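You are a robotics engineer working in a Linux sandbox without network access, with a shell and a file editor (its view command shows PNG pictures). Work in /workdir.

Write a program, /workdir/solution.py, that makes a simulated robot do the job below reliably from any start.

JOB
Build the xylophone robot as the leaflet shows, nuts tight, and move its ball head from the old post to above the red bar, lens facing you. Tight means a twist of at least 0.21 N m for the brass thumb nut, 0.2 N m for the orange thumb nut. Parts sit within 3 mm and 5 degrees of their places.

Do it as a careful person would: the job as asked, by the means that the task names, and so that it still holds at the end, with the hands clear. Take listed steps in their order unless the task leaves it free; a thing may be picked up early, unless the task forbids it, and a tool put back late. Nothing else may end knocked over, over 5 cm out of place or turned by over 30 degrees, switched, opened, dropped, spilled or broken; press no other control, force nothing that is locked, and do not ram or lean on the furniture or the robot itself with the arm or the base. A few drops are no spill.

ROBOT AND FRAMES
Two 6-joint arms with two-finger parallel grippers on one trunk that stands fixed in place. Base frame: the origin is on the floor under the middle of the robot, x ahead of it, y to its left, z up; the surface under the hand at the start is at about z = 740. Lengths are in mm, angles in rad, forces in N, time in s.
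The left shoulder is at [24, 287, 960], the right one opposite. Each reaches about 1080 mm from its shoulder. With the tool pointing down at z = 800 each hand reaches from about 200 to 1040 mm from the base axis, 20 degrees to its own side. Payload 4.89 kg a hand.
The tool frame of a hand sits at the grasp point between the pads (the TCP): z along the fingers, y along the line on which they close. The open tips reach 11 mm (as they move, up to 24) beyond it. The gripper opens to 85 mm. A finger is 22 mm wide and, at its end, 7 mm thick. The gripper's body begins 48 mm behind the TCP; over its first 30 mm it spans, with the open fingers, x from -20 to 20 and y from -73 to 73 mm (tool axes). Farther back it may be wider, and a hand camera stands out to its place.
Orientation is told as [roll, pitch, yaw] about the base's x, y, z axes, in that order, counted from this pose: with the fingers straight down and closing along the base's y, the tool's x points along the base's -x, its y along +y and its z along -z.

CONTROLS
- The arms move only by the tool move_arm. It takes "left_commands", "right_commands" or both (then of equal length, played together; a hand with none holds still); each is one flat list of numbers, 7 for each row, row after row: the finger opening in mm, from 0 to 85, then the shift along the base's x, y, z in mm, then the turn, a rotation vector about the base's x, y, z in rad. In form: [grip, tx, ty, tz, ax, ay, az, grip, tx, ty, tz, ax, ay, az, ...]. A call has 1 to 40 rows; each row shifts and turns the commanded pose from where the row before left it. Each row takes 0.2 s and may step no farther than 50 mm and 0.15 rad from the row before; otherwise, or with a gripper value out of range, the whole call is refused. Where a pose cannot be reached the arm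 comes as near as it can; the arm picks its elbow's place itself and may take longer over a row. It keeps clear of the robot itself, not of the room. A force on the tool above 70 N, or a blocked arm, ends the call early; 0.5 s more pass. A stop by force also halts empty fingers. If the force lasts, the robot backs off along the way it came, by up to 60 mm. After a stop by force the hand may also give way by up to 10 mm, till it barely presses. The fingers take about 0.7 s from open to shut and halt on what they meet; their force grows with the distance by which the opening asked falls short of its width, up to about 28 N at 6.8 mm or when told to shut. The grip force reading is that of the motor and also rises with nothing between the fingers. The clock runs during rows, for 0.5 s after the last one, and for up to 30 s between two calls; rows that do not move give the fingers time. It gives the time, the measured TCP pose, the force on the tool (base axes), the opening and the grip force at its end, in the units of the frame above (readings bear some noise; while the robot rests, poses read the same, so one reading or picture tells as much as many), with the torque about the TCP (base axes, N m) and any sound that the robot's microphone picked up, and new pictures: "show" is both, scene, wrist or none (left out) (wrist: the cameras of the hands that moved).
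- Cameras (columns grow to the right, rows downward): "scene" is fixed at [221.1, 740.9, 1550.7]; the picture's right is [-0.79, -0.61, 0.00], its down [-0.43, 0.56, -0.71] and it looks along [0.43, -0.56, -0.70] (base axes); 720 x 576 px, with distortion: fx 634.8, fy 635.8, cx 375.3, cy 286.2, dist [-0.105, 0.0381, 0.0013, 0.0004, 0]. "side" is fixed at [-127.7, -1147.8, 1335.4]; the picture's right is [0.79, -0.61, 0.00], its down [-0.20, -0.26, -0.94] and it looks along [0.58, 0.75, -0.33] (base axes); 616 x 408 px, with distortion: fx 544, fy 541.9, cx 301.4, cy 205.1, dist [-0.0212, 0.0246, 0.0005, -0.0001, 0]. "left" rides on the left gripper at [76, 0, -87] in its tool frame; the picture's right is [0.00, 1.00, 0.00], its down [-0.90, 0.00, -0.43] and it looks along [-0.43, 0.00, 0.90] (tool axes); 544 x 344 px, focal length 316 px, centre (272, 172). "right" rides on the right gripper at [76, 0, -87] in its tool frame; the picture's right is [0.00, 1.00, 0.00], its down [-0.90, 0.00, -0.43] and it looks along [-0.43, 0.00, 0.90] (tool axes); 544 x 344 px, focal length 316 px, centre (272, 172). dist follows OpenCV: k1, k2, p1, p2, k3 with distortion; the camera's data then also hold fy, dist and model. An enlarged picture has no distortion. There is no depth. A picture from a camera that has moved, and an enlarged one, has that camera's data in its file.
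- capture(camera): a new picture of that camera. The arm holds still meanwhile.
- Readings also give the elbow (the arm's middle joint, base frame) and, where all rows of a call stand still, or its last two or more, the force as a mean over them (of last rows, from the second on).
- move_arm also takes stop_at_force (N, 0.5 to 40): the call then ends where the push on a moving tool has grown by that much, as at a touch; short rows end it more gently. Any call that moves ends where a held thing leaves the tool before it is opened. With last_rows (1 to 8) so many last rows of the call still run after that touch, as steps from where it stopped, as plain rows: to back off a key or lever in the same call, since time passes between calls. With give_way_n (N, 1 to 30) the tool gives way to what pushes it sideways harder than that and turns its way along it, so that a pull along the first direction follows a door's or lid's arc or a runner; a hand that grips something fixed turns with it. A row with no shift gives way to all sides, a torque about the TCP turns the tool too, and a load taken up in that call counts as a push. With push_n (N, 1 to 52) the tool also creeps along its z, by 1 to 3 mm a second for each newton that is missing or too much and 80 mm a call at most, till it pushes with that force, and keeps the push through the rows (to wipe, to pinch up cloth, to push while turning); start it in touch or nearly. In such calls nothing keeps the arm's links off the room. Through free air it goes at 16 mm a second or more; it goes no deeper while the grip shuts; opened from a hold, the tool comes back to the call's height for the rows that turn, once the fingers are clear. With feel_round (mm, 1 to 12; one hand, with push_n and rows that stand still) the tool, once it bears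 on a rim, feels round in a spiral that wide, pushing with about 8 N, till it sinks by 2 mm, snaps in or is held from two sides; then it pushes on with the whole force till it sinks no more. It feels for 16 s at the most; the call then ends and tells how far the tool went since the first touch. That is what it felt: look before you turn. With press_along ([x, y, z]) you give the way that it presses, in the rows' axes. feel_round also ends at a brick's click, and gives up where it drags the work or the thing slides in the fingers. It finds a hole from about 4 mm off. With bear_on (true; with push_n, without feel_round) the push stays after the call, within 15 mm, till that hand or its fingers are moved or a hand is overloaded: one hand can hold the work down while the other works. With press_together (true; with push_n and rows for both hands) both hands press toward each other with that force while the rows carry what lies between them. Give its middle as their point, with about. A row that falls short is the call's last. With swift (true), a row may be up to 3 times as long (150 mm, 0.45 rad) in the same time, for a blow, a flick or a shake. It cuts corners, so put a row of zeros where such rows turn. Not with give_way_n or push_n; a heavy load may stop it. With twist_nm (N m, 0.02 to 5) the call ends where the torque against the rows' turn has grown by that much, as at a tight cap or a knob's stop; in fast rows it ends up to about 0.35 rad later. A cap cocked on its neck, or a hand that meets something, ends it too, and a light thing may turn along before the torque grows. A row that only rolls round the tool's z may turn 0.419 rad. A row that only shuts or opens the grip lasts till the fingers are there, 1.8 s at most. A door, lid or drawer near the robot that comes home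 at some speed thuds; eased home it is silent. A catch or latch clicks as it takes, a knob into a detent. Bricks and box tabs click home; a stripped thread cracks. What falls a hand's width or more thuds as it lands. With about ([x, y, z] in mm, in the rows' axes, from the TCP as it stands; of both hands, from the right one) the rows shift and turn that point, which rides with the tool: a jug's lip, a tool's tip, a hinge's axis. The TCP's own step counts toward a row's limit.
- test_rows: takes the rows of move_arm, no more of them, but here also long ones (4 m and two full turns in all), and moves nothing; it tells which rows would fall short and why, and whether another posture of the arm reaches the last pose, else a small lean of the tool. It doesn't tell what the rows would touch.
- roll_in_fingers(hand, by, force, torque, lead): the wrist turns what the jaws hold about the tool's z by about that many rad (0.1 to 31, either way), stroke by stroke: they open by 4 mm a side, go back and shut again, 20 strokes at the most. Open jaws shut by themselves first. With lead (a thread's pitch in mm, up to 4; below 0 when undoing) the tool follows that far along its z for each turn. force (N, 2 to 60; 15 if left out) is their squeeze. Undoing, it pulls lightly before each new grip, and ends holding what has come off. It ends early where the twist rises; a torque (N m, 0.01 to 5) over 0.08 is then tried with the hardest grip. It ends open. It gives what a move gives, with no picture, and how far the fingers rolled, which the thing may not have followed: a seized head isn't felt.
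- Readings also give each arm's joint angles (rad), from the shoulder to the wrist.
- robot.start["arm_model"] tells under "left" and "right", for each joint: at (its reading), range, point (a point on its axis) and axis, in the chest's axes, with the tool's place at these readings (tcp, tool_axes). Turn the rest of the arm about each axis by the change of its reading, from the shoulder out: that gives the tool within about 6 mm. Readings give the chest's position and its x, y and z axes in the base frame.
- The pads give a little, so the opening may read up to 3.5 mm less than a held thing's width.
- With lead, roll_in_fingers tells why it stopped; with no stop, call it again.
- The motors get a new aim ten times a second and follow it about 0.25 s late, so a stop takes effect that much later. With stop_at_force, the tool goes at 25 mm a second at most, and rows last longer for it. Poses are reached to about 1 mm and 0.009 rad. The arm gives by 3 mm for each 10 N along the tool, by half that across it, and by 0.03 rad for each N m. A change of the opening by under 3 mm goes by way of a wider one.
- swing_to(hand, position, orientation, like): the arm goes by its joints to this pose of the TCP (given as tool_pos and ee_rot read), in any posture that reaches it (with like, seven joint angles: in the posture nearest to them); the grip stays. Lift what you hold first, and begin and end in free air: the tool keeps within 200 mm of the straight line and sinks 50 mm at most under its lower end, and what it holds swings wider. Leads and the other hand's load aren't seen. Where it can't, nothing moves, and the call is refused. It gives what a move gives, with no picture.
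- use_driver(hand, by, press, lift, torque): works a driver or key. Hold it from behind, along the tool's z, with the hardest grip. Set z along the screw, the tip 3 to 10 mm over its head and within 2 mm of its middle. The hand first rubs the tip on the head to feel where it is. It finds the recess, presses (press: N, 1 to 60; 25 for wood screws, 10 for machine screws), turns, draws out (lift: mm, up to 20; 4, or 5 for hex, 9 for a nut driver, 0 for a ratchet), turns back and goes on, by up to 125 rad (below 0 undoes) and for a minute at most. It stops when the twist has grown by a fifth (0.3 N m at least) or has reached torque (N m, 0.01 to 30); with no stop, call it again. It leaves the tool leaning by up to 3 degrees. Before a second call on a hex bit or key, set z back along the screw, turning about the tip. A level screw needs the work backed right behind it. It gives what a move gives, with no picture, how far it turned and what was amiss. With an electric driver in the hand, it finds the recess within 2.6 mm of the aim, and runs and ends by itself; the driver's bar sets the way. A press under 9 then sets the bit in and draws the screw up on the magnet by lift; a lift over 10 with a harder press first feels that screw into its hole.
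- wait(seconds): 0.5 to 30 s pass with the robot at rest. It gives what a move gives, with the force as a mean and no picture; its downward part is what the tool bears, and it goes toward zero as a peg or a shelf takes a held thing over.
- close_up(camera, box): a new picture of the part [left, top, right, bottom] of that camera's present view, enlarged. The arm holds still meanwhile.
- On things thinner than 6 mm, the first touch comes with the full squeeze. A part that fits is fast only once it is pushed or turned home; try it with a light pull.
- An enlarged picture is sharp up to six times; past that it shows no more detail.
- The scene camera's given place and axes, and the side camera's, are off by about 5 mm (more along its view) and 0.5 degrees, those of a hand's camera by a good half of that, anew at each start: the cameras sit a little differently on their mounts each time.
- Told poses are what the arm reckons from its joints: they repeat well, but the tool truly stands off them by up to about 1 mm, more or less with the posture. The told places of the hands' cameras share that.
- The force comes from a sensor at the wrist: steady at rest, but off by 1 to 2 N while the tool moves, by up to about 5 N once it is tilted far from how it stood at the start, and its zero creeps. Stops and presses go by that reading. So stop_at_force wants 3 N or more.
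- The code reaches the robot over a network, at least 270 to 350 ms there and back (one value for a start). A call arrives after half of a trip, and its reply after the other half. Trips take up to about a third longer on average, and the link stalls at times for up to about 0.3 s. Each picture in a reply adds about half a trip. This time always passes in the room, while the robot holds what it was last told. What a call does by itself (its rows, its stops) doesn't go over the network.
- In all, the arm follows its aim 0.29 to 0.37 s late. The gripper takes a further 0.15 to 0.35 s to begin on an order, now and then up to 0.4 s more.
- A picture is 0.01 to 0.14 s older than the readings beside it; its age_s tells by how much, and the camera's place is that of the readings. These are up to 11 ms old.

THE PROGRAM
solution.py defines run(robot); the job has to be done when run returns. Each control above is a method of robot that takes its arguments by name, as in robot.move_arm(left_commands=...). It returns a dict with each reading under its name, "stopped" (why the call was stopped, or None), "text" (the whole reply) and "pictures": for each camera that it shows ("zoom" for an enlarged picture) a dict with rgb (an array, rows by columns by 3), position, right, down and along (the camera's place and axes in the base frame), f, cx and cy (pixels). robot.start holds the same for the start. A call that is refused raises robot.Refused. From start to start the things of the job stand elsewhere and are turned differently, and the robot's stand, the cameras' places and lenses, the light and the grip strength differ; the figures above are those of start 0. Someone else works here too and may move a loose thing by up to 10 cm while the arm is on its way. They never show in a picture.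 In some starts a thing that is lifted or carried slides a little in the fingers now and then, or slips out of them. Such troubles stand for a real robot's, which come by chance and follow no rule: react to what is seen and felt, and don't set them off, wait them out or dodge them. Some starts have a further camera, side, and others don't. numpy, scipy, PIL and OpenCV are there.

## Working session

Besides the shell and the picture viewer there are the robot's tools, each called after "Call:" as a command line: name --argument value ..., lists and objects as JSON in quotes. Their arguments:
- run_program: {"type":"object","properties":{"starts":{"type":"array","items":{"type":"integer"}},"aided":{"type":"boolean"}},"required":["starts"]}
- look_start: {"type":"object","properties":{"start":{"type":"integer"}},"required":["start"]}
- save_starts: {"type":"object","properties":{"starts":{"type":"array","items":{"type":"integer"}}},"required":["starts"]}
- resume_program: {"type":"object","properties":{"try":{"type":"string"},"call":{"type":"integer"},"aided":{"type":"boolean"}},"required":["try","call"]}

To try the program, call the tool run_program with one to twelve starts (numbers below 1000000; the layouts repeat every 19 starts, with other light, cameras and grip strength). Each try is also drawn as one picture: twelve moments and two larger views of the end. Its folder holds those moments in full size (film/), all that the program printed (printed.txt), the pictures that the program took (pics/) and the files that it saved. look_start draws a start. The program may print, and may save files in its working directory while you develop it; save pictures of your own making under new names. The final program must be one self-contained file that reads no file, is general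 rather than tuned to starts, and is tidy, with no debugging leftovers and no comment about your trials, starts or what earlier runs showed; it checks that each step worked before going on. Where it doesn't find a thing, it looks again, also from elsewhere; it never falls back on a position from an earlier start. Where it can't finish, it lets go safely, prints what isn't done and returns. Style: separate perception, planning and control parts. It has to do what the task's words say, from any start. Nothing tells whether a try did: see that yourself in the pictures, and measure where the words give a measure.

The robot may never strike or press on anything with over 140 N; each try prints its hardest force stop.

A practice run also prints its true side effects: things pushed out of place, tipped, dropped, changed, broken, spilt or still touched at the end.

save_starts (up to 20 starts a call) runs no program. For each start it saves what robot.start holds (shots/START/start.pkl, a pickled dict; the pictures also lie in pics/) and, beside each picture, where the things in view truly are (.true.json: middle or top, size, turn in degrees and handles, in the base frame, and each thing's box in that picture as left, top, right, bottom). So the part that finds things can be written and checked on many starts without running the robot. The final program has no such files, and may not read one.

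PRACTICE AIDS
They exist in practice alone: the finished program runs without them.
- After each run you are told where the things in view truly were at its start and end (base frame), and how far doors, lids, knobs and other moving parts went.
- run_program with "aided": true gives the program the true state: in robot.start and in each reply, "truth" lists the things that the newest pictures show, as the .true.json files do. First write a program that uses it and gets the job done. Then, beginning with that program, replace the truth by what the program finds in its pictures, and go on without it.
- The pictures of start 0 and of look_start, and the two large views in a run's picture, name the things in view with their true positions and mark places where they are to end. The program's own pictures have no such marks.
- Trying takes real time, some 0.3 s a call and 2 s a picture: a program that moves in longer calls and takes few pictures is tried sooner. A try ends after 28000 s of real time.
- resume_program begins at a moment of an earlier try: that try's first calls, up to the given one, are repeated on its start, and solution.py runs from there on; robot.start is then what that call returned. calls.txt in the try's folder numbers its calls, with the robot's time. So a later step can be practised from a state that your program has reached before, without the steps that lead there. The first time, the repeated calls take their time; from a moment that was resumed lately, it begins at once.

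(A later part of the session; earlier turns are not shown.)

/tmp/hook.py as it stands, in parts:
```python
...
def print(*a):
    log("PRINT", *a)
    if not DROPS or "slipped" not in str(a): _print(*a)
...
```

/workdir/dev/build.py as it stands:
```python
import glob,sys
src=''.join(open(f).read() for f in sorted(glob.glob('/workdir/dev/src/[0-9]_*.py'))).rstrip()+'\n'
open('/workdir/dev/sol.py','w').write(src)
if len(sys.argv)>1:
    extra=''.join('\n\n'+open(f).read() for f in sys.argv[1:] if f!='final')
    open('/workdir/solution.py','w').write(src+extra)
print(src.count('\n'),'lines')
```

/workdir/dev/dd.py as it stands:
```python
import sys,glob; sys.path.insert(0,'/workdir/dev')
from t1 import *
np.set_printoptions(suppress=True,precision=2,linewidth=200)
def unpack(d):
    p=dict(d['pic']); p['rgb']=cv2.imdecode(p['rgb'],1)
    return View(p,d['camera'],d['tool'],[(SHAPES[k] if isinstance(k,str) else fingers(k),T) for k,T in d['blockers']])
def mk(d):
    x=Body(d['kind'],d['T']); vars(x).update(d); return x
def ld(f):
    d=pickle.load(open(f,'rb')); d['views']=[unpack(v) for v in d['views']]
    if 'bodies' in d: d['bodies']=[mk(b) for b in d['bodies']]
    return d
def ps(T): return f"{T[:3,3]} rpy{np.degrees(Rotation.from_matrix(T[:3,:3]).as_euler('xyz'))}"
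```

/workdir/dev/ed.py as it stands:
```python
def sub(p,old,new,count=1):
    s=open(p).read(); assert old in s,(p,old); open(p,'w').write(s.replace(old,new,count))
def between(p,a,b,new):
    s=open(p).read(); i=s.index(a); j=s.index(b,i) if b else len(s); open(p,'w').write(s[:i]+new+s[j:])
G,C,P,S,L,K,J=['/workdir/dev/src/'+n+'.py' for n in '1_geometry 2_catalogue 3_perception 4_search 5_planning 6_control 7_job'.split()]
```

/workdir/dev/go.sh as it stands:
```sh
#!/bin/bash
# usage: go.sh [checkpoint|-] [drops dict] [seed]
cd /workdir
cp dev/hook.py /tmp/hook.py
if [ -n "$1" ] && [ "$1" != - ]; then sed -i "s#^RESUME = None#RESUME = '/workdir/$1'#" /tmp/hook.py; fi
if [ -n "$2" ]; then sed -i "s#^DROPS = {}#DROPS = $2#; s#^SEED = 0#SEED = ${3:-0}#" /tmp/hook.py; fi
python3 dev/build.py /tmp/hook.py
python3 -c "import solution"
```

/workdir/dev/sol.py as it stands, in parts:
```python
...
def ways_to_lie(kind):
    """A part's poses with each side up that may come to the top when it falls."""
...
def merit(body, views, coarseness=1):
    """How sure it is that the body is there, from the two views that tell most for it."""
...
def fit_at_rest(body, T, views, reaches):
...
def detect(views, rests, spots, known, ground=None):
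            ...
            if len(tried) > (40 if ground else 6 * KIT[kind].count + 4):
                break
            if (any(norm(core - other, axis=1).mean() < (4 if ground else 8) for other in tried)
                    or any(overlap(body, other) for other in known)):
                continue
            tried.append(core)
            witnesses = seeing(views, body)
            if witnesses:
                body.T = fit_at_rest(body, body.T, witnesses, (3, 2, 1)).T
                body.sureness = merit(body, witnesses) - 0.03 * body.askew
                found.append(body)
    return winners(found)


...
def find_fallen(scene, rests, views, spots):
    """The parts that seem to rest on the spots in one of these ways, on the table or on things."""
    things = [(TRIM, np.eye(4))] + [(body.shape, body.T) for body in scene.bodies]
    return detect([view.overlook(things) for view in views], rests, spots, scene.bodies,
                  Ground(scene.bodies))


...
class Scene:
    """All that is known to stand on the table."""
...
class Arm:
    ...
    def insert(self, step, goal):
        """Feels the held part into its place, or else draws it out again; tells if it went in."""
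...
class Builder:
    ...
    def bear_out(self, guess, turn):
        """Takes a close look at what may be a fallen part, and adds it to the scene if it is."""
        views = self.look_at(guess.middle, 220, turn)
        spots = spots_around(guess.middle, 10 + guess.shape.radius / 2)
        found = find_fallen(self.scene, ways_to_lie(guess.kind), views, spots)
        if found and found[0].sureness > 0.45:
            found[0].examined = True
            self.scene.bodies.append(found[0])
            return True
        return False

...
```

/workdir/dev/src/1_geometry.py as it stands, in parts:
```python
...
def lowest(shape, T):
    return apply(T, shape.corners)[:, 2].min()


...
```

View /tmp/v.png

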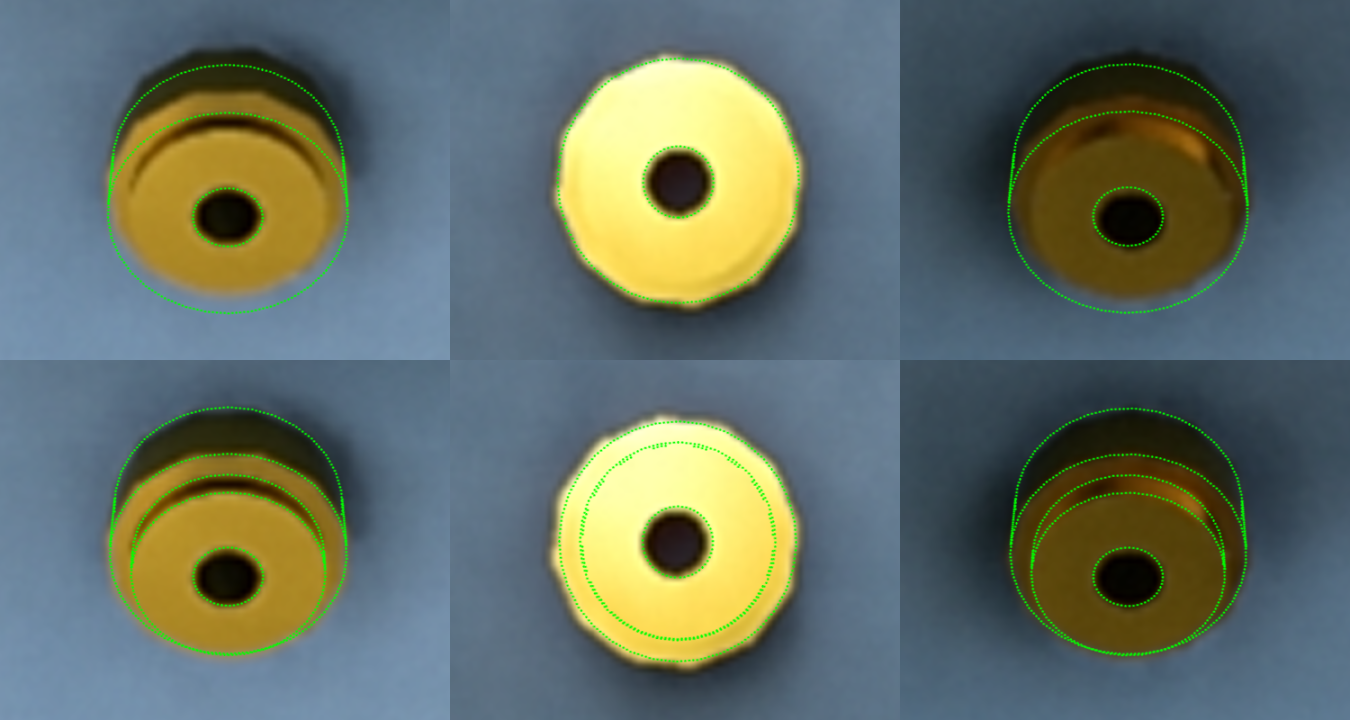

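```bash
cd /workdir; cat > /tmp/e.py <<'E'
import sys; sys.path.insert(0,'/workdir/dev')
from ed import *
sub(S,'''                body.T = fit_at_rest(body, body.T, witnesses, (3, 2, 1)).T
                body.sureness = merit(body, witnesses) - 0.03 * body.askew
''','''                body.T, support, _ = fit_at_rest(body, body.T, witnesses, (3, 2, 1))
                body.sureness = merit(body, witnesses) - 0.03 * body.askew; body.support = support
''')
E
python3 /tmp/e.py; python3 dev/build.py; cat > /tmp/a.py <<'E'
import sys; sys.path.insert(0,'/workdir/dev')
from dd import *
import sol
def winners(bodies): 
    ALL[:]=bodies; return []
sol.winners=winners; ALL=[]
fs=sorted(glob.glob('runs/02[0124]*/d_*_spot.pkl')); fs=fs[int(sys.argv[1])::2]
for f in fs:
    d=ld(f)
    if d['spots'] is None or len(d['spots'])>1000 or d['kind']=='head': continue
    sc=Scene(); sc.bodies=d['bodies']; find_fallen(sc,ways_to_lie(d['kind']),d['views'],d['spots'])
    if not ALL: print(f[5:-9],d['kind'],'none'); continue
    a=max(ALL,key=lambda b:b.sureness); b=max(ALL,key=lambda b:b.sureness+b.support)
    t=lambda x:f"m{x.sureness:.2f} s{x.support:.2f} {np.round(x.middle)} up {x.T[2,:3].round(1)}{'A' if x.askew else ''}"
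    print(f[5:-9],d['kind'],t(a),'' if a is b else '=> '+t(b),flush=True)
E
export OMP_NUM_THREADS=1; timeout 560 python3 /tmp/a.py 0 > /tmp/o0 & timeout 560 python3 /tmp/a.py 1 > /tmp/o1; wait; sort /tmp/o0 /tmp/o1
```

```text
2014 lines
020_start1/d_0083 carriage m0.78 s0.96 [ 48. 557.  15.] up [0. 0. 1.] 
020_start1/d_0124 carriage m0.77 s0.69 [122. 573.  15.] up [ 0. -0.  1.] => m0.77 s0.87 [122. 573.  15.] up [0. 0. 1.]
020_start1/d_0159 solenoid m0.75 s0.83 [ 10. 304.  20.] up [0. 0. 1.] 
020_start1/d_0195 solenoid m0.63 s0.80 [ 40. 324.   9.] up [1. 0. 0.] 
020_start1/d_0236 solenoid m0.65 s0.79 [-289.   69.    9.] up [1. 0. 0.] 
020_start1/d_0267 solenoid m0.61 s0.66 [-300.   31.    9.] up [1. 0. 0.] 
020_start1/d_0309 solenoid m0.64 s0.82 [-252.  236.    9.] up [1. 0. 0.] 
020_start1/d_0340 solenoid m0.61 s0.80 [-237.  306.    9.] up [1. 0. 0.] 
020_start1/d_0370 solenoid m0.82 s0.79 [-299.  269.   20.] up [0. 0. 1.] => m0.74 s0.88 [-300.  269.   15.] up [ 0. -0. -1.]A
020_start1/d_0405 mallet m0.71 s0.82 [-131.  361.   17.] up [ 0. -0.  1.]A 
020_start1/d_0444 mallet m0.72 s0.78 [-78. 301.   7.] up [-0.1 -0.   1. ] => m0.72 s0.85 [-79. 302.   7.] up [-0.1 -0.   1. ]
020_start1/d_0470 mallet m0.73 s0.85 [-63. 308.   7.] up [-0.1 -0.   1. ] 
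020_start1/d_0517 mallet m0.67 s0.82 [-134.  430.   27.] up [ 0.3 -0.   0.9]A 
020_start1/d_0586 mallet m0.56 s0.51 [-52. 168.  62.] up [0.4 0.  0.9]A 
020_start12/d_0084 carriage m0.83 s0.85 [-14. 476.  16.] up [0. 0. 1.] 
020_start12/d_0119 carriage m0.84 s0.92 [-14. 476.  16.] up [0. 0. 1.] 
020_start12/d_0154 solenoid m0.83 s0.80 [-301.  169.   20.] up [0. 0. 1.] 
020_start12/d_0209 solenoid m0.84 s0.85 [-301.  169.   20.] up [0. 0. 1.] 
020_start12/d_0237 solenoid m0.72 s0.86 [104. 461.   9.] up [1. 0. 0.] 
020_start2/d_0083 carriage m0.80 s0.73 [-284.  458.   16.] up [0. 0. 1.] => m0.80 s0.95 [-284.  458.   16.] up [0. 0. 1.]
020_start2/d_0119 carriage none
020_start2/d_0151 carriage m0.75 s0.90 [-240.  424.   14.] up [ 0. -1.  0.] => m0.75 s0.94 [-240.  424.   14.] up [ 0. -1.  0.]
020_start2/d_0210 solenoid m0.80 s0.84 [ 43. 376.  20.] up [0. 0. 1.] 
020_start2/d_0246 solenoid m0.66 s0.73 [ 45. 376.   9.] up [1. 0. 0.] 
020_start2/d_0284 solenoid m0.80 s0.79 [-55. 453.  20.] up [0. 0. 1.] 
020_start2/d_0318 solenoid m0.26 s0.25 [-60. 260.  24.] up [ 0.5  0.  -0.9]A 
020_start2/d_0344 solenoid m0.68 s0.75 [-386.   70.    9.] up [1. 0. 0.] 
020_start5/d_0082 carriage m0.79 s0.74 [-27. 407.  16.] up [0. 0. 1.] => m0.79 s0.92 [-27. 407.  16.] up [0. 0. 1.]
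020_start5/d_0118 carriage m0.79 s0.84 [-25. 380.  16.] up [0. 0. 1.] 
020_start5/d_0156 solenoid m0.76 s0.83 [-41. 279.  20.] up [0. 0. 1.] 
020_start5/d_0191 solenoid m0.51 s0.75 [-76. 277.   9.] up [1. 0. 0.] 
021_start1/d_0082 carriage m0.80 s0.80 [ 34. 660.  16.] up [ 0.  0. -1.] 
021_start1/d_0159 solenoid m0.74 s0.81 [  7. 305.  20.] up [0. 0. 1.] 
021_start1/d_0196 solenoid m0.79 s0.83 [-243.  261.   20.] up [0. 0. 1.] 
021_start1/d_0231 solenoid m0.80 s0.82 [-287.  372.   20.] up [0. 0. 1.] => m0.80 s0.83 [-287.  372.   20.] up [0. 0. 1.]
021_start1/d_0267 mallet m0.53 s0.37 [-92. 275.   7.] up [-0.1 -0.   1. ] => m0.47 s0.48 [-90. 275.  11.] up [-0. -0.  1.]A
021_start1/d_0305 mallet m0.72 s0.75 [-111.  486.   17.] up [ 0. -0.  1.]A 
021_start12/d_0065 carriage m0.79 s0.69 [-204.  583.   16.] up [ 0. -0.  1.] => m0.79 s0.87 [-204.  583.   16.] up [0. 0. 1.]
021_start12/d_0101 carriage m0.82 s0.74 [-18. 601.  16.] up [ 0. -0.  1.] => m0.82 s0.95 [-18. 601.  16.] up [0. 0. 1.]
021_start12/d_0156 solenoid m0.66 s0.74 [-340.   74.    9.] up [1. 0. 0.] 
021_start12/d_0193 solenoid m0.71 s0.79 [125. 511.   9.] up [1. 0. 0.] 
021_start12/d_0254 solenoid m0.70 s0.74 [-293.   58.    9.] up [1. 0. 0.] 
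021_start12/d_0321 mallet m0.73 s0.86 [-229.  385.   22.] up [ 0.2 -0.   1. ]A 
021_start12/d_0357 mallet m0.62 s0.58 [-236.  429.   22.] up [0.2 0.  1. ]A 
021_start2/d_0082 carriage m0.80 s0.87 [120. 496.  16.] up [0. 0. 1.] 
021_start2/d_0137 solenoid m0.80 s0.85 [ 44. 376.  20.] up [0. 0. 1.] 
021_start2/d_0172 solenoid m0.75 s0.80 [68. 68. 20.] up [0. 0. 1.] 
021_start2/d_0208 solenoid m0.78 s0.83 [-45. 423.  20.] up [0. 0. 1.] 
021_start2/d_0244 mallet m0.73 s0.70 [-166.  394.   18.] up [ 0.1 -0.   1. ]A 
021_start2/d_0283 mallet m0.72 s0.76 [-99. 372.  25.] up [ 0.3 -0.   1. ]A 
021_start2/d_0319 mallet m0.74 s0.76 [-196.  401.   22.] up [0.2 0.  1. ]A 
021_start2/d_0371 column m0.75 s0.70 [-167. -188.   28.] up [0.1 0.  1. ]A => m0.69 s0.88 [-169. -186.   28.] up [0. 0. 1.]
021_start2/d_0393 column m0.64 s0.60 [-95. -92.  61.] up [0.1 0.  1. ]A => m0.63 s0.91 [-96. -89.  60.] up [-0.  0.  1.]A
021_start2/d_0449 lower link m0.35 s0.39 [122. -78.  11.] up [ 0.  -0.9 -0.4] => m0.30 s0.46 [117. -80.   7.] up [-0.   1.  -0.3]A
021_start2/d_0456 lower link m0.25 s0.26 [ 21. 158. 118.] up [-1.   0.  -0.2]A => m0.20 s0.41 [ 24. 157. 118.] up [-0.9  0.  -0.5]A
021_start2/d_0468 lower link m0.21 s0.25 [88. 17. 44.] up [-0.7 -0.1 -0.7]A 
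021_start2/d_0474 lower link m0.56 s0.54 [-274.   84.   10.] up [ 0.  -0.9 -0.3]A => m0.49 s0.65 [-273.   84.   11.] up [ 0.  -0.9 -0.4]
021_start2/d_0524 lower link m0.78 s0.70 [-300.   68.   14.] up [ 0. -1.  0.] => m0.78 s0.83 [-300.   68.   14.] up [ 0. -1.  0.]
021_start5/d_0082 carriage m0.79 s0.71 [-18. 409.  16.] up [ 0. -0.  1.] => m0.79 s0.93 [-18. 409.  16.] up [0. 0. 1.]
021_start5/d_0133 solenoid m0.61 s0.82 [-42. 301.   9.] up [1. 0. 0.] 
021_start5/d_0169 solenoid m0.65 s0.82 [-280.   72.    9.] up [1. 0. 0.] 
021_start5/d_0237 solenoid none
021_start5/d_0243 solenoid m0.14 s0.19 [-44. 124.  26.] up [ 0.5 -0.1 -0.9]A 
021_start5/d_0249 solenoid none
021_start5/d_0274 solenoid m0.25 s0.38 [ -21. -102.   58.] up [ 0.5  0.  -0.9]A 
021_start5/d_0280 solenoid none
021_start5/d_0287 solenoid m0.14 s0.23 [-49. 264.  25.] up [ 0.5 -0.   0.9]A => m0.14 s0.28 [-47. 261.  26.] up [ 0.5  0.  -0.9]A
021_start5/d_0313 solenoid m0.18 s0.33 [-181.  251.   27.] up [ 0. -0.  1.]A 
021_start5/d_0320 solenoid none
021_start5/d_0327 solenoid m0.10 s0.27 [-127.  261.   24.] up [ 0.5  0.  -0.9]A 
021_start5/d_0353 solenoid m0.26 s0.29 [-60. 260.  23.] up [ 0.5  0.  -0.9]A 
021_start5/d_0359 solenoid m0.20 s0.30 [-64. 261.  22.] up [ 0.5  0.  -0.9]A 
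021_start5/d_0365 solenoid none
021_start5/d_0390 solenoid m0.15 s0.47 [ -21. -103.   59.] up [ 0.5  0.1 -0.9]A 
021_start5/d_0396 solenoid m0.15 s0.19 [-182. -129.   25.] up [ 0.1  0.  -1. ]A 
021_start5/d_0402 solenoid none
021_start5/d_0428 solenoid m0.32 s0.43 [-11. -81.  60.] up [-0.  0. -1.]A 
021_start5/d_0434 solenoid none
021_start5/d_0441 solenoid none
021_start5/d_0467 solenoid none
021_start5/d_0473 solenoid m0.25 s0.26 [-61. 261.  23.] up [ 0.5  0.  -0.9]A 
021_start5/d_0479 solenoid none
021_start5/d_0505 solenoid m0.15 s0.17 [-45. 258.  24.] up [ 0.5 -0.1 -0.9]A => m0.09 s0.35 [-55. 247.  49.] up [ 0.3  0.  -1. ]A
021_start5/d_0512 solenoid none
021_start5/d_0518 solenoid m0.31 s0.36 [ -16. -120.   61.] up [ 0.3 -0.1  1. ]A 
021_start5/d_0545 solenoid m0.12 s0.21 [-106.  255.   25.] up [ 0.6 -0.1 -0.8]A => m0.11 s0.26 [-109.  261.   25.] up [ 0.5  0.  -0.8]A
021_start5/d_0552 solenoid none
021_start5/d_0559 solenoid m0.25 s0.26 [-168.  262.   21.] up [ 0.5 -0.  -0.9]A 
022_start0/d_0233 lower link m0.70 s0.64 [-179. -418.   58.] up [1. 0. 0.] => m0.69 s0.76 [-179. -418.   58.] up [1. 0. 0.]
022_start0/d_0297 brass nut m0.78 s0.54 [-381. -210.    8.] up [0. 0. 1.] => m0.77 s0.88 [-381. -210.    8.] up [ 0.  0. -1.]
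024_start0/d_0261 brass nut m0.73 s0.50 [-110. -300.    8.] up [0. 0. 1.] => m0.72 s0.80 [-110. -299.    8.] up [ 0.  0. -1.]
024_start0/d_0339 upper link m0.74 s0.82 [-319.  -25.    8.] up [ 0.2  0.  -1. ] 
024_start0/d_0404 orange nut m0.72 s0.63 [ -50. -390.   13.] up [-1.  0.  0.] 
024_start0/d_0464 collar m0.82 s0.79 [  71. -361.   14.] up [1. 0. 0.] 
```

```bash
cd /workdir; cat > /tmp/e.py <<'E'
import sys; sys.path.insert(0,'/workdir/dev')
from ed import *
sub(S,'''                body.sureness = merit(body, witnesses) - 0.03 * body.askew; body.support = support
                found.append(body)
''','''                body.sureness = (merit(body, witnesses) + support) / 2 - 0.05 * body.askew
                found += [body] if lowest(body.shape, body.T) > -3 else []
''')
sub(J,"found[0].sureness > 0.45","found[0].sureness > 0.42")
E
python3 /tmp/e.py; python3 dev/build.py; export OMP_NUM_THREADS=1; python3 dev/t2.py 0 3 4 5 6 | cut -c1-350 > /tmp/o0 & python3 dev/t2.py 9 11 14 15 17 | cut -c1-350; wait; cat /tmp/o0
```

```text
2014 lines
11 0.2 14.5s leaflet [123.  85.] 0.01 0.74 weakest [(0.74, 'upper link'), (0.77, 'column'), (0.78, 'solenoid')] maxerr 2.0 ['FALSE solenoid [-55. 467.] 0.38', 'FALSE solenoid [-61. 406.] 0.36', 'FALSE solenoid [-42. 468.] 0.35'] MISSED []
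14 0.2 14.4s leaflet [109.  86.] -0.06 0.81 weakest [(0.59, 'column'), (0.6, 'upper link'), (0.61, 'collar')] maxerr 2.1 ['FALSE solenoid [-91. 455.] 0.37', 'FALSE solenoid [-96. 430.] 0.33'] MISSED []
15 0.2 12.0s leaflet [ 90. -56.] 0.1 0.85 weakest [(0.67, 'rack'), (0.69, 'mallet'), (0.7, 'mallet')] maxerr 1.7 ['FALSE carriage [72. 75.] 0.47', 'FALSE mallet [183. 178.] 0.41', 'FALSE column [ 59. 125.] 0.39', 'FALSE carriage [ 101. -236.] 0.35', 'FALSE mallet [108. 174.] 0.34', 'FALSE carriage [ 77. -21.] 0.34'] MISSED []
17 0.2 15.0s leaflet [106.  52.] -0.07 0.8 weakest [(0.75, 'mallet'), (0.79, 'carriage'), (0.79, 'solenoid')] maxerr 1.4 ['FALSE collar [ 58. 212.] 0.35'] MISSED []
9 0.2 15.1s leaflet [118.  65.] -0.0 0.8 weakest [(0.7, 'solenoid'), (0.72, 'solenoid'), (0.74, 'rack')] maxerr 2.3 ['FALSE solenoid [-79. 457.] 0.37', 'FALSE solenoid [-101.  400.] 0.35', 'FALSE solenoid [-126.  324.] 0.34'] MISSED []
0 0.2 13.6s leaflet [118.  64.] 0.0 0.84 weakest [(0.74, 'column'), (0.75, 'solenoid'), (0.76, 'mallet')] maxerr 1.6 ['FALSE solenoid [-61. 463.] 0.35', 'FALSE collar [ 35. 276.] 0.34'] MISSED []
3 0.2 13.1s leaflet [120.  51.] 0.01 0.69 weakest [(0.72, 'column'), (0.73, 'brass nut'), (0.75, 'solenoid')] maxerr 2.0 ['FALSE solenoid [-124.  289.] 0.44', 'FALSE solenoid [-110.  435.] 0.43', 'FALSE solenoid [-123.  352.] 0.37', 'FALSE lower link [109. 205.] 0.36', 'FALSE solenoid [-130.  317.] 0.35'] MISSED []
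4 0.2 14.7s leaflet [99. 82.] 0.02 0.72 weakest [(0.74, 'solenoid'), (0.77, 'rack'), (0.78, 'carriage')] maxerr 1.8 ['FALSE carriage [ 86. 242.] 0.41', 'FALSE collar [ 87. 281.] 0.36'] MISSED []
5 0.2 14.7s leaflet [121.  28.] -0.01 0.82 weakest [(0.71, 'solenoid'), (0.74, 'carriage'), (0.75, 'column')] maxerr 2.1 ['FALSE solenoid [-133.  424.] 0.36', 'FALSE solenoid [-145.  303.] 0.35'] MISSED []
6 0.2 14.2s leaflet [107.  85.] -0.02 0.7 weakest [(0.7, 'column'), (0.75, 'carriage'), (0.75, 'mallet')] maxerr 3.1 ['FALSE solenoid [-98. 443.] 0.38', 'FALSE solenoid [-96. 419.] 0.36', 'FALSE collar [83. 13.] 0.36', 'FALSE mallet [177. 304.] 0.33'] MISSED []
```

```bash
cd /workdir; cp -r dev/src dev/src_v4; dev/go.sh
```

```text
2014 lines
```

Call:
run_program --starts '[20,21,24,26,29,32,33,34,35,37]'

```text
start 20: the program ran to its end; ended at 990 s after 352 calls; force stops 0; side effects: none; picture: runs/025_start20/film.png
truly, at the start (base frame, mm): neck column middle [631.0, -362.0, 767.0], turned 71.0 degrees; lower neck link middle [967.0, -272.0, 758.0], turned -139.0 degrees; upper neck link middle [684.0, -516.0, 758.0], turned -156.0 degrees; head collar middle [773.0, -291.0, 746.0], turned 120.0 degrees; ball head middle [790.0, -171.0, 832.0], turned 180.0 degrees; striker carriage middle [977.0, 382.0, 755.0], turned 110.0 degrees; striker solenoid middle [543.0, 194.0, 760.0], turned 18.0 degrees; striker mallet middle [656.0, 297.0, 757.0], turned -99.0 degrees; striker carriage middle [868.0, 373.0, 755.0], turned -172.0 degrees; striker solenoid middle [498.0, 305.0, 760.0], turned 140.0 degrees; striker mallet middle [665.0, 358.0, 757.0], turned -99.0 degrees; striker carriage middle [835.0, 491.0, 755.0], turned 102.0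 degrees; striker solenoid middle [793.0, 239.0, 760.0], turned 131.0 degrees; striker mallet middle [674.0, 420.0, 757.0], turned -99.0 degrees; brass thumb nut middle [710.0, -262.0, 747.0], turned -131.0 degrees; orange thumb nut middle [632.0, -309.0, 747.0], turned -69.0 degrees
truly, at the end (base frame, mm): neck column middle [786.0, -66.0, 807.0], turned 83.0 degrees; lower neck link middle [756.0, -96.0, 853.0], turned -136.0 degrees; upper neck link middle [696.0, -95.0, 865.0], turned 134.0 degrees; head collar middle [667.0, -64.0, 865.0], turned 106.0 degrees; ball head middle [666.0, -64.0, 897.0], turned -90.0 degrees; striker carriage middle [789.0, 165.0, 795.0], turned -90.0 degrees; striker solenoid middle [805.0, 100.0, 815.0], turned 19.0 degrees; striker mallet middle [726.0, 32.0, 801.0], turned -90.0 degrees; striker carriage middle [789.0, 33.0, 795.0], turned -90.0 degrees; striker solenoid middle [806.0, 165.0, 815.0], turned 154.0 degrees; striker mallet middle [726.0, 99.0, 801.0], turned -90.0 degrees; striker carriage middle [789.0, 99.0, 795.0], turned -90.0 degrees; striker solenoid middle [805.0, 33.0, 815.0], turned 154.0 degrees; striker mallet middle [726.0, 165.0, 801.0], turned -90.0 degrees; brass thumb nut middle [786.0, -66.0, 854.0], turned -173.0 degrees; orange thumb nut middle [725.0, -125.0, 866.0], turned -33.0 degrees
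the xylophone robot is built

start 21: the program ran to its end; ended at 1064 s after 378 calls; force stops 0; side effects: none; picture: runs/025_start21/film.png
truly, at the start (base frame, mm): neck column middle [519.0, -222.0, 767.0], turned 153.0 degrees; lower neck link middle [482.0, 126.0, 758.0], turned 116.0 degrees; upper neck link middle [728.0, -389.0, 758.0], turned -159.0 degrees; head collar middle [925.0, -316.0, 746.0], turned 100.0 degrees; ball head middle [740.0, -71.0, 832.0], turned 180.0 degrees; striker carriage middle [867.0, 565.0, 755.0], turned 21.0 degrees; striker solenoid middle [681.0, 488.0, 760.0], turned -55.0 degrees; striker mallet middle [550.0, 373.0, 757.0], turned -109.0 degrees; striker carriage middle [744.0, 534.0, 755.0], turned -99.0 degrees; striker solenoid middle [803.0, 103.0, 760.0], turned 82.0 degrees; striker mallet middle [569.0, 431.0, 757.0], turned -109.0 degrees; striker carriage middle [452.0, 489.0, 755.0], turned 85.0 degrees; striker solenoid middle [779.0, 410.0, 760.0], turned 50.0 degrees; striker mallet middle [589.0, 490.0, 757.0], turned -109.0 degrees; brass thumb nut middle [751.0, -164.0, 747.0], turned 48.0 degrees; orange thumb nut middle [475.0, 0.0, 747.0], turned -177.0 degrees
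truly, at the end (base frame, mm): neck column middle [737.0, 34.0, 807.0], turned 173.0 degrees; lower neck link middle [706.0, 4.0, 853.0], turned -136.0 degrees; upper neck link middle [646.0, 4.0, 865.0], turned 134.0 degrees; head collar middle [617.0, 35.0, 865.0], turned 116.0 degrees; ball head middle [616.0, 35.0, 897.0], turned -90.0 degrees; striker carriage middle [739.0, 199.0, 795.0], turned -90.0 degrees; striker solenoid middle [756.0, 265.0, 815.0], turned -55.0 degrees; striker mallet middle [676.0, 265.0, 801.0], turned -91.0 degrees; striker carriage middle [739.0, 133.0, 795.0], turned -90.0 degrees; striker solenoid middle [755.0, 198.0, 815.0], turned 95.0 degrees; striker mallet middle [676.0, 133.0, 801.0], turned -90.0 degrees; striker carriage middle [739.0, 265.0, 795.0], turned -90.0 degrees; striker solenoid middle [755.0, 134.0, 815.0], turned 23.0 degrees; striker mallet middle [676.0, 198.0, 801.0], turned -90.0 degrees; brass thumb nut middle [736.0, 34.0, 854.0], turned 64.0 degrees; orange thumb nut middle [676.0, -26.0, 866.0], turned 103.0 degrees
the xylophone robot is built

start 24: the program ran to its end; ended at 981 s after 362 calls; force stops 0; side effects: none; picture: runs/025_start24/film.png
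truly, at the start (base frame, mm): neck column middle [844.0, 43.0, 767.0], turned -79.0 degrees; lower neck link middle [767.0, -231.0, 758.0], turned -38.0 degrees; upper neck link middle [780.0, -375.0, 758.0], turned -132.0 degrees; head collar middle [674.0, -321.0, 746.0], turned -109.0 degrees; ball head middle [790.0, -121.0, 832.0], turned 180.0 degrees; striker carriage middle [921.0, 318.0, 755.0], turned 85.0 degrees; striker solenoid middle [506.0, 58.0, 760.0], turned -30.0 degrees; striker mallet middle [611.0, 301.0, 757.0], turned -97.0 degrees; striker carriage middle [909.0, 408.0, 755.0], turned -96.0 degrees; striker solenoid middle [590.0, 223.0, 760.0], turned -14.0 degrees; striker mallet middle [619.0, 363.0, 757.0], turned -97.0 degrees; striker carriage middle [756.0, 533.0, 755.0], turned -21.0 degrees; striker solenoid middle [763.0, 288.0, 760.0], turned -151.0 degrees; striker mallet middle [626.0, 424.0, 757.0], turned -97.0 degrees; brass thumb nut middle [855.0, -158.0, 747.0], turned 106.0 degrees; orange thumb nut middle [621.0, -354.0, 747.0], turned 164.0 degrees
truly, at the end (base frame, mm): neck column middle [786.0, -16.0, 807.0], turned -94.0 degrees; lower neck link middle [756.0, -46.0, 853.0], turned -136.0 degrees; upper neck link middle [696.0, -46.0, 865.0], turned 134.0 degrees; head collar middle [667.0, -16.0, 865.0], turned -80.0 degrees; ball head middle [666.0, -15.0, 897.0], turned -90.0 degrees; striker carriage middle [789.0, 215.0, 795.0], turned -90.0 degrees; striker solenoid middle [806.0, 215.0, 815.0], turned -31.0 degrees; striker mallet middle [726.0, 83.0, 801.0], turned -91.0 degrees; striker carriage middle [789.0, 83.0, 795.0], turned -90.0 degrees; striker solenoid middle [805.0, 150.0, 815.0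], turned -1.0 degrees; striker mallet middle [726.0, 215.0, 801.0], turned -90.0 degrees; striker carriage middle [789.0, 149.0, 795.0], turned -90.0 degrees; striker solenoid middle [805.0, 83.0, 815.0], turned -76.0 degrees; striker mallet middle [726.0, 150.0, 801.0], turned -91.0 degrees; brass thumb nut middle [786.0, -16.0, 854.0], turned -39.0 degrees; orange thumb nut middle [726.0, -76.0, 866.0], turned -165.0 degrees
the xylophone robot is built

start 26: the program ran to its end; ended at 1088 s after 368 calls; force stops 0; side effects: none; picture: runs/025_start26/film.png
truly, at the start (base frame, mm): neck column middle [735.0, -435.0, 767.0], turned -78.0 degrees; lower neck link middle [406.0, -51.0, 758.0], turned 168.0 degrees; upper neck link middle [573.0, -317.0, 758.0], turned 88.0 degrees; head collar middle [704.0, -222.0, 746.0], turned 161.0 degrees; ball head middle [740.0, -171.0, 832.0], turned 180.0 degrees; striker carriage middle [486.0, 461.0, 755.0], turned -140.0 degrees; striker solenoid middle [409.0, 67.0, 760.0], turned -83.0 degrees; striker mallet middle [526.0, 262.0, 757.0], turned -85.0 degrees; striker carriage middle [761.0, 358.0, 755.0], turned -67.0 degrees; striker solenoid middle [751.0, 303.0, 760.0], turned 81.0 degrees; striker mallet middle [520.0, 324.0, 757.0], turned -85.0 degrees; striker carriage middle [379.0, 241.0, 755.0], turned -25.0 degrees; striker solenoid middle [799.0, 71.0, 760.0], turned -153.0 degrees; striker mallet middle [514.0, 385.0, 757.0], turned -85.0 degrees; brass thumb nut middle [843.0, -204.0, 747.0], turned 84.0 degrees; orange thumb nut middle [374.0, -114.0, 747.0], turned 145.0 degrees
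truly, at the end (base frame, mm): neck column middle [736.0, -67.0, 807.0], turned -62.0 degrees; lower neck link middle [706.0, -96.0, 853.0], turned -135.0 degrees; upper neck link middle [646.0, -96.0, 865.0], turned 134.0 degrees; head collar middle [616.0, -65.0, 865.0], turned 81.0 degrees; ball head middle [616.0, -65.0, 897.0], turned -90.0 degrees; striker carriage middle [739.0, 164.0, 795.0], turned -90.0 degrees; striker solenoid middle [756.0, 164.0, 815.0], turned -68.0 degrees; striker mallet middle [676.0, 32.0, 801.0], turned -90.0 degrees; striker carriage middle [739.0, 33.0, 795.0], turned -90.0 degrees; striker solenoid middle [755.0, 33.0, 815.0], turned 68.0 degrees; striker mallet middle [676.0, 99.0, 801.0], turned -91.0 degrees; striker carriage middle [739.0, 98.0, 795.0], turned -90.0 degrees; striker solenoid middle [755.0, 99.0, 815.0], turned -169.0 degrees; striker mallet middle [676.0, 165.0, 801.0], turned -91.0 degrees; brass thumb nut middle [736.0, -66.0, 854.0], turned 26.0 degrees; orange thumb nut middle [676.0, -126.0, 866.0], turned 107.0 degrees
the fingers did not close on the carriage
the xylophone robot is built

start 29: the program ran to its end; ended at 898 s after 327 calls; force stops 0; side effects: none; picture: runs/025_start29/film.png
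truly, at the start (base frame, mm): neck column middle [806.0, -320.0, 767.0], turned -150.0 degrees; lower neck link middle [495.0, -188.0, 758.0], turned -75.0 degrees; upper neck link middle [732.0, -211.0, 758.0], turned -140.0 degrees; head collar middle [697.0, -375.0, 746.0], turned 59.0 degrees; ball head middle [740.0, -121.0, 832.0], turned 180.0 degrees; striker carriage middle [790.0, 325.0, 755.0], turned 62.0 degrees; striker solenoid middle [509.0, 215.0, 760.0], turned -83.0 degrees; striker mallet middle [597.0, 332.0, 757.0], turned -110.0 degrees; striker carriage middle [700.0, 532.0, 755.0], turned -56.0 degrees; striker solenoid middle [943.0, 300.0, 760.0], turned -165.0 degrees; striker mallet middle [619.0, 390.0, 757.0], turned -110.0 degrees; striker carriage middle [397.0, 475.0, 755.0], turned -41.0 degrees; striker solenoid middle [826.0, 381.0, 760.0], turned -18.0 degrees; striker mallet middle [640.0, 448.0, 757.0], turned -110.0 degrees; brass thumb nut middle [616.0, -473.0, 747.0], turned 115.0 degrees; orange thumb nut middle [633.0, -222.0, 747.0], turned 57.0 degrees
truly, at the end (base frame, mm): neck column middle [736.0, -16.0, 807.0], turned -144.0 degrees; lower neck link middle [706.0, -46.0, 853.0], turned -136.0 degrees; upper neck link middle [646.0, -45.0, 865.0], turned 134.0 degrees; head collar middle [616.0, -15.0, 865.0], turned 38.0 degrees; ball head middle [615.0, -15.0, 897.0], turned -90.0 degrees; striker carriage middle [739.0, 149.0, 795.0], turned -90.0 degrees; striker solenoid middle [755.0, 82.0, 815.0], turned -84.0 degrees; striker mallet middle [676.0, 82.0, 801.0], turned -91.0 degrees; striker carriage middle [739.0, 82.0, 795.0], turned -90.0 degrees; striker solenoid middle [755.0, 215.0, 815.0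], turned -159.0 degrees; striker mallet middle [676.0, 149.0, 801.0], turned -90.0 degrees; striker carriage middle [739.0, 215.0, 795.0], turned -90.0 degrees; striker solenoid middle [755.0, 149.0, 815.0], turned -23.0 degrees; striker mallet middle [676.0, 215.0, 801.0], turned -91.0 degrees; brass thumb nut middle [736.0, -16.0, 854.0], turned 55.0 degrees; orange thumb nut middle [676.0, -76.0, 866.0], turned 60.0 degrees
the xylophone robot is built

start 32: the program ran to its end; ended at 1012 s after 344 calls; force stops 0; side effects: none; picture: runs/025_start32/film.png
truly, at the start (base frame, mm): neck column middle [586.0, -244.0, 767.0], turned -117.0 degrees; lower neck link middle [510.0, -255.0, 758.0], turned -110.0 degrees; upper neck link middle [715.0, -362.0, 758.0], turned -24.0 degrees; head collar middle [727.0, -463.0, 746.0], turned -48.0 degrees; ball head middle [740.0, -121.0, 832.0], turned 180.0 degrees; striker carriage middle [982.0, 433.0, 755.0], turned -153.0 degrees; striker solenoid middle [732.0, 386.0, 760.0], turned -125.0 degrees; striker mallet middle [602.0, 326.0, 757.0], turned -92.0 degrees; striker carriage middle [366.0, 213.0, 755.0], turned 75.0 degrees; striker solenoid middle [481.0, 271.0, 760.0], turned 151.0 degrees; striker mallet middle [604.0, 387.0, 757.0], turned -92.0 degrees; striker carriage middle [737.0, 442.0, 755.0], turned 62.0 degrees; striker solenoid middle [657.0, 584.0, 760.0], turned 29.0 degrees; striker mallet middle [607.0, 449.0, 757.0], turned -92.0 degrees; brass thumb nut middle [765.0, -211.0, 747.0], turned 45.0 degrees; orange thumb nut middle [884.0, -215.0, 747.0], turned 71.0 degrees
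truly, at the end (base frame, mm): neck column middle [736.0, -16.0, 807.0], turned -98.0 degrees; lower neck link middle [706.0, -46.0, 853.0], turned -136.0 degrees; upper neck link middle [646.0, -46.0, 865.0], turned 134.0 degrees; head collar middle [616.0, -15.0, 865.0], turned -16.0 degrees; ball head middle [615.0, -15.0, 897.0], turned -90.0 degrees; striker carriage middle [739.0, 215.0, 795.0], turned -90.0 degrees; striker solenoid middle [755.0, 83.0, 815.0], turned -151.0 degrees; striker mallet middle [676.0, 83.0, 801.0], turned -90.0 degrees; striker carriage middle [739.0, 149.0, 795.0], turned -90.0 degrees; striker solenoid middle [756.0, 215.0, 815.0], turned 166.0 degrees; striker mallet middle [676.0, 215.0, 801.0], turned -90.0 degrees; striker carriage middle [739.0, 83.0, 795.0], turned -90.0 degrees; striker solenoid middle [756.0, 148.0, 815.0], turned 29.0 degrees; striker mallet middle [676.0, 149.0, 801.0], turned -90.0 degrees; orange thumb nut middle [676.0, -76.0, 866.0], turned 102.0 degrees
the xylophone robot is built

start 33: the program ran to its end; ended at 1183 s after 399 calls; force stops 0; side effects: none; picture: runs/025_start33/film.png
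truly, at the start (base frame, mm): neck column middle [666.0, -235.0, 767.0], turned 163.0 degrees; lower neck link middle [543.0, -200.0, 758.0], turned 5.0 degrees; upper neck link middle [862.0, -363.0, 758.0], turned 94.0 degrees; head collar middle [791.0, -92.0, 746.0], turned 111.0 degrees; ball head middle [740.0, -121.0, 832.0], turned 180.0 degrees; striker carriage middle [796.0, 21.0, 755.0], turned -168.0 degrees; striker solenoid middle [769.0, 461.0, 760.0], turned 107.0 degrees; striker mallet middle [633.0, 298.0, 757.0], turned -79.0 degrees; striker carriage middle [611.0, 501.0, 755.0], turned -82.0 degrees; striker solenoid middle [463.0, 294.0, 760.0], turned -104.0 degrees; striker mallet middle [622.0, 359.0, 757.0], turned -79.0 degrees; striker carriage middle [750.0, 324.0, 755.0], turned 167.0 degrees; striker solenoid middle [798.0, 292.0, 760.0], turned 26.0 degrees; striker mallet middle [610.0, 419.0, 757.0], turned -79.0 degrees; brass thumb nut middle [724.0, -172.0, 747.0], turned 4.0 degrees; orange thumb nut middle [449.0, -26.0, 747.0], turned -129.0 degrees
truly, at the end (base frame, mm): neck column middle [735.0, -16.0, 807.0], turned 172.0 degrees; lower neck link middle [706.0, -46.0, 853.0], turned -136.0 degrees; upper neck link middle [646.0, -46.0, 865.0], turned 134.0 degrees; head collar middle [616.0, -14.0, 865.0], turned 127.0 degrees; ball head middle [615.0, -15.0, 897.0], turned -91.0 degrees; striker carriage middle [739.0, 215.0, 795.0], turned -90.0 degrees; striker solenoid middle [755.0, 149.0, 815.0], turned 105.0 degrees; striker mallet middle [676.0, 149.0, 801.0], turned -90.0 degrees; striker carriage middle [739.0, 83.0, 795.0], turned -90.0 degrees; striker solenoid middle [755.0, 215.0, 815.0], turned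 -100.0 degrees; striker mallet middle [676.0, 83.0, 801.0], turned -90.0 degrees; striker carriage middle [739.0, 149.0, 795.0], turned -90.0 degrees; striker solenoid middle [755.0, 83.0, 815.0], turned -75.0 degrees; striker mallet middle [676.0, 214.0, 802.0], turned -90.0 degrees; brass thumb nut middle [736.0, -16.0, 854.0], turned -69.0 degrees; orange thumb nut middle [676.0, -76.0, 866.0], turned -102.0 degrees
the fingers did not close on the carriage
the upper link is not as it was seen
the xylophone robot is built

start 34: the program ran to its end; ended at 1208 s after 445 calls; force stops 0; side effects: none; picture: runs/025_start34/film.png
truly, at the start (base frame, mm): neck column middle [672.0, -250.0, 767.0], turned -29.0 degrees; lower neck link middle [459.0, 26.0, 758.0], turned 131.0 degrees; upper neck link middle [563.0, -48.0, 758.0], turned 98.0 degrees; head collar middle [667.0, -142.0, 746.0], turned 63.0 degrees; ball head middle [790.0, -21.0, 832.0], turned 180.0 degrees; striker carriage middle [493.0, 261.0, 755.0], turned 140.0 degrees; striker solenoid middle [517.0, 633.0, 760.0], turned -30.0 degrees; striker mallet middle [520.0, 365.0, 757.0], turned -95.0 degrees; striker carriage middle [703.0, 613.0, 755.0], turned 101.0 degrees; striker solenoid middle [829.0, 381.0, 760.0], turned -147.0 degrees; striker mallet middle [525.0, 427.0, 757.0], turned -95.0 degrees; striker carriage middle [907.0, 564.0, 755.0], turned -119.0 degrees; striker solenoid middle [682.0, 399.0, 760.0], turned 97.0 degrees; striker mallet middle [530.0, 488.0, 757.0], turned -95.0 degrees; brass thumb nut middle [811.0, -371.0, 747.0], turned -24.0 degrees; orange thumb nut middle [944.0, -255.0, 747.0], turned -72.0 degrees
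truly, at the end (base frame, mm): neck column middle [786.0, 83.0, 807.0], turned -6.0 degrees; lower neck link middle [756.0, 54.0, 853.0], turned -136.0 degrees; upper neck link middle [696.0, 55.0, 865.0], turned 133.0 degrees; head collar middle [667.0, 86.0, 865.0], turned 64.0 degrees; ball head middle [665.0, 86.0, 897.0], turned -90.0 degrees; striker carriage middle [789.0, 315.0, 795.0], turned -90.0 degrees; striker solenoid middle [805.0, 249.0, 815.0], turned -30.0 degrees; striker mallet middle [726.0, 316.0, 801.0], turned -91.0 degrees; striker carriage middle [789.0, 249.0, 795.0], turned -90.0 degrees; striker solenoid middle [806.0, 183.0, 815.0], turned 149.0 degrees; striker mallet middle [726.0, 249.0, 801.0], turned -90.0 degrees; striker carriage middle [789.0, 183.0, 795.0], turned -90.0 degrees; striker solenoid middle [805.0, 316.0, 815.0], turned 87.0 degrees; striker mallet middle [726.0, 183.0, 801.0], turned -90.0 degrees; brass thumb nut middle [786.0, 84.0, 854.0], turned -94.0 degrees; orange thumb nut middle [725.0, 25.0, 866.0], turned -98.0 degrees
the solenoid slipped out of the fingers
the brass nut slipped out of the fingers
the brass nut is not as it was seen
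the brass nut did not go in
the xylophone robot is built

start 35: the program ran to its end; ended at 984 s after 338 calls; force stops 0; side effects: none; picture: runs/025_start35/film.png
truly, at the start (base frame, mm): neck column middle [966.0, -305.0, 767.0], turned 17.0 degrees; lower neck link middle [721.0, -219.0, 758.0], turned 20.0 degrees; upper neck link middle [524.0, -129.0, 758.0], turned -101.0 degrees; head collar middle [578.0, -354.0, 746.0], turned -136.0 degrees; ball head middle [740.0, -121.0, 832.0], turned 180.0 degrees; striker carriage middle [796.0, 392.0, 755.0], turned -119.0 degrees; striker solenoid middle [533.0, 83.0, 760.0], turned -61.0 degrees; striker mallet middle [637.0, 312.0, 757.0], turned -71.0 degrees; striker carriage middle [430.0, 406.0, 755.0], turned 64.0 degrees; striker solenoid middle [710.0, 557.0, 760.0], turned -6.0 degrees; striker mallet middle [616.0, 371.0, 757.0], turned -71.0 degrees; striker carriage middle [607.0, 517.0, 755.0], turned -48.0 degrees; striker solenoid middle [798.0, 107.0, 760.0], turned -38.0 degrees; striker mallet middle [596.0, 429.0, 757.0], turned -71.0 degrees; brass thumb nut middle [779.0, -326.0, 747.0], turned 94.0 degrees; orange thumb nut middle [406.0, -225.0, 747.0], turned 94.0 degrees
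truly, at the end (base frame, mm): neck column middle [735.0, -16.0, 807.0], turned 38.0 degrees; lower neck link middle [706.0, -46.0, 853.0], turned -136.0 degrees; upper neck link middle [646.0, -46.0, 865.0], turned 134.0 degrees; head collar middle [617.0, -15.0, 865.0], turned -120.0 degrees; ball head middle [615.0, -15.0, 897.0], turned -90.0 degrees; striker carriage middle [739.0, 149.0, 795.0], turned -90.0 degrees; striker solenoid middle [755.0, 150.0, 815.0], turned -63.0 degrees; striker mallet middle [676.0, 84.0, 801.0], turned -91.0 degrees; striker carriage middle [739.0, 214.0, 795.0], turned -90.0 degrees; striker solenoid middle [755.0, 215.0, 815.0], turned 1.0 degrees; striker mallet middle [676.0, 214.0, 801.0], turned -91.0 degrees; striker carriage middle [739.0, 83.0, 795.0], turned -90.0 degrees; striker solenoid middle [755.0, 84.0, 815.0], turned -58.0 degrees; striker mallet middle [676.0, 148.0, 801.0], turned -90.0 degrees; brass thumb nut middle [736.0, -16.0, 854.0], turned 39.0 degrees; orange thumb nut middle [676.0, -76.0, 866.0], turned 57.0 degrees
the xylophone robot is built

start 37: the program ran to its end; ended at 944 s after 330 calls; force stops 0; side effects: none; picture: runs/025_start37/film.png
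truly, at the start (base frame, mm): neck column middle [909.0, -406.0, 767.0], turned -157.0 degrees; lower neck link middle [720.0, -358.0, 758.0], turned 56.0 degrees; upper neck link middle [464.0, -320.0, 758.0], turned 123.0 degrees; head collar middle [814.0, -283.0, 746.0], turned -169.0 degrees; ball head middle [740.0, -221.0, 832.0], turned 180.0 degrees; striker carriage middle [737.0, 186.0, 755.0], turned 9.0 degrees; striker solenoid middle [431.0, 307.0, 760.0], turned -159.0 degrees; striker mallet middle [609.0, 192.0, 757.0], turned -77.0 degrees; striker carriage middle [655.0, 417.0, 755.0], turned -28.0 degrees; striker solenoid middle [857.0, 210.0, 760.0], turned -5.0 degrees; striker mallet middle [595.0, 253.0, 757.0], turned -77.0 degrees; striker carriage middle [812.0, 283.0, 755.0], turned 166.0 degrees; striker solenoid middle [747.0, 278.0, 760.0], turned 148.0 degrees; striker mallet middle [582.0, 313.0, 757.0], turned -77.0 degrees; brass thumb nut middle [598.0, -372.0, 747.0], turned 152.0 degrees; orange thumb nut middle [525.0, -201.0, 747.0], turned -82.0 degrees
truly, at the end (base frame, mm): neck column middle [735.0, -116.0, 807.0], turned -142.0 degrees; lower neck link middle [706.0, -146.0, 853.0], turned -136.0 degrees; upper neck link middle [646.0, -145.0, 865.0], turned 134.0 degrees; head collar middle [616.0, -114.0, 865.0], turned -152.0 degrees; ball head middle [615.0, -114.0, 897.0], turned -90.0 degrees; striker carriage middle [739.0, 49.0, 795.0], turned -90.0 degrees; striker solenoid middle [755.0, 115.0, 815.0], turned 169.0 degrees; striker mallet middle [676.0, 115.0, 801.0], turned -90.0 degrees; striker carriage middle [739.0, -17.0, 795.0], turned -90.0 degrees; striker solenoid middle [756.0, 50.0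, 815.0], turned -15.0 degrees; striker mallet middle [676.0, 50.0, 801.0], turned -91.0 degrees; striker carriage middle [739.0, 115.0, 795.0], turned -90.0 degrees; striker solenoid middle [755.0, -17.0, 815.0], turned 138.0 degrees; striker mallet middle [676.0, -17.0, 801.0], turned -90.0 degrees; brass thumb nut middle [736.0, -116.0, 854.0], turned 102.0 degrees; orange thumb nut middle [675.0, -175.0, 866.0], turned -106.0 degrees
the column is not as it was seen
the xylophone robot is built
```

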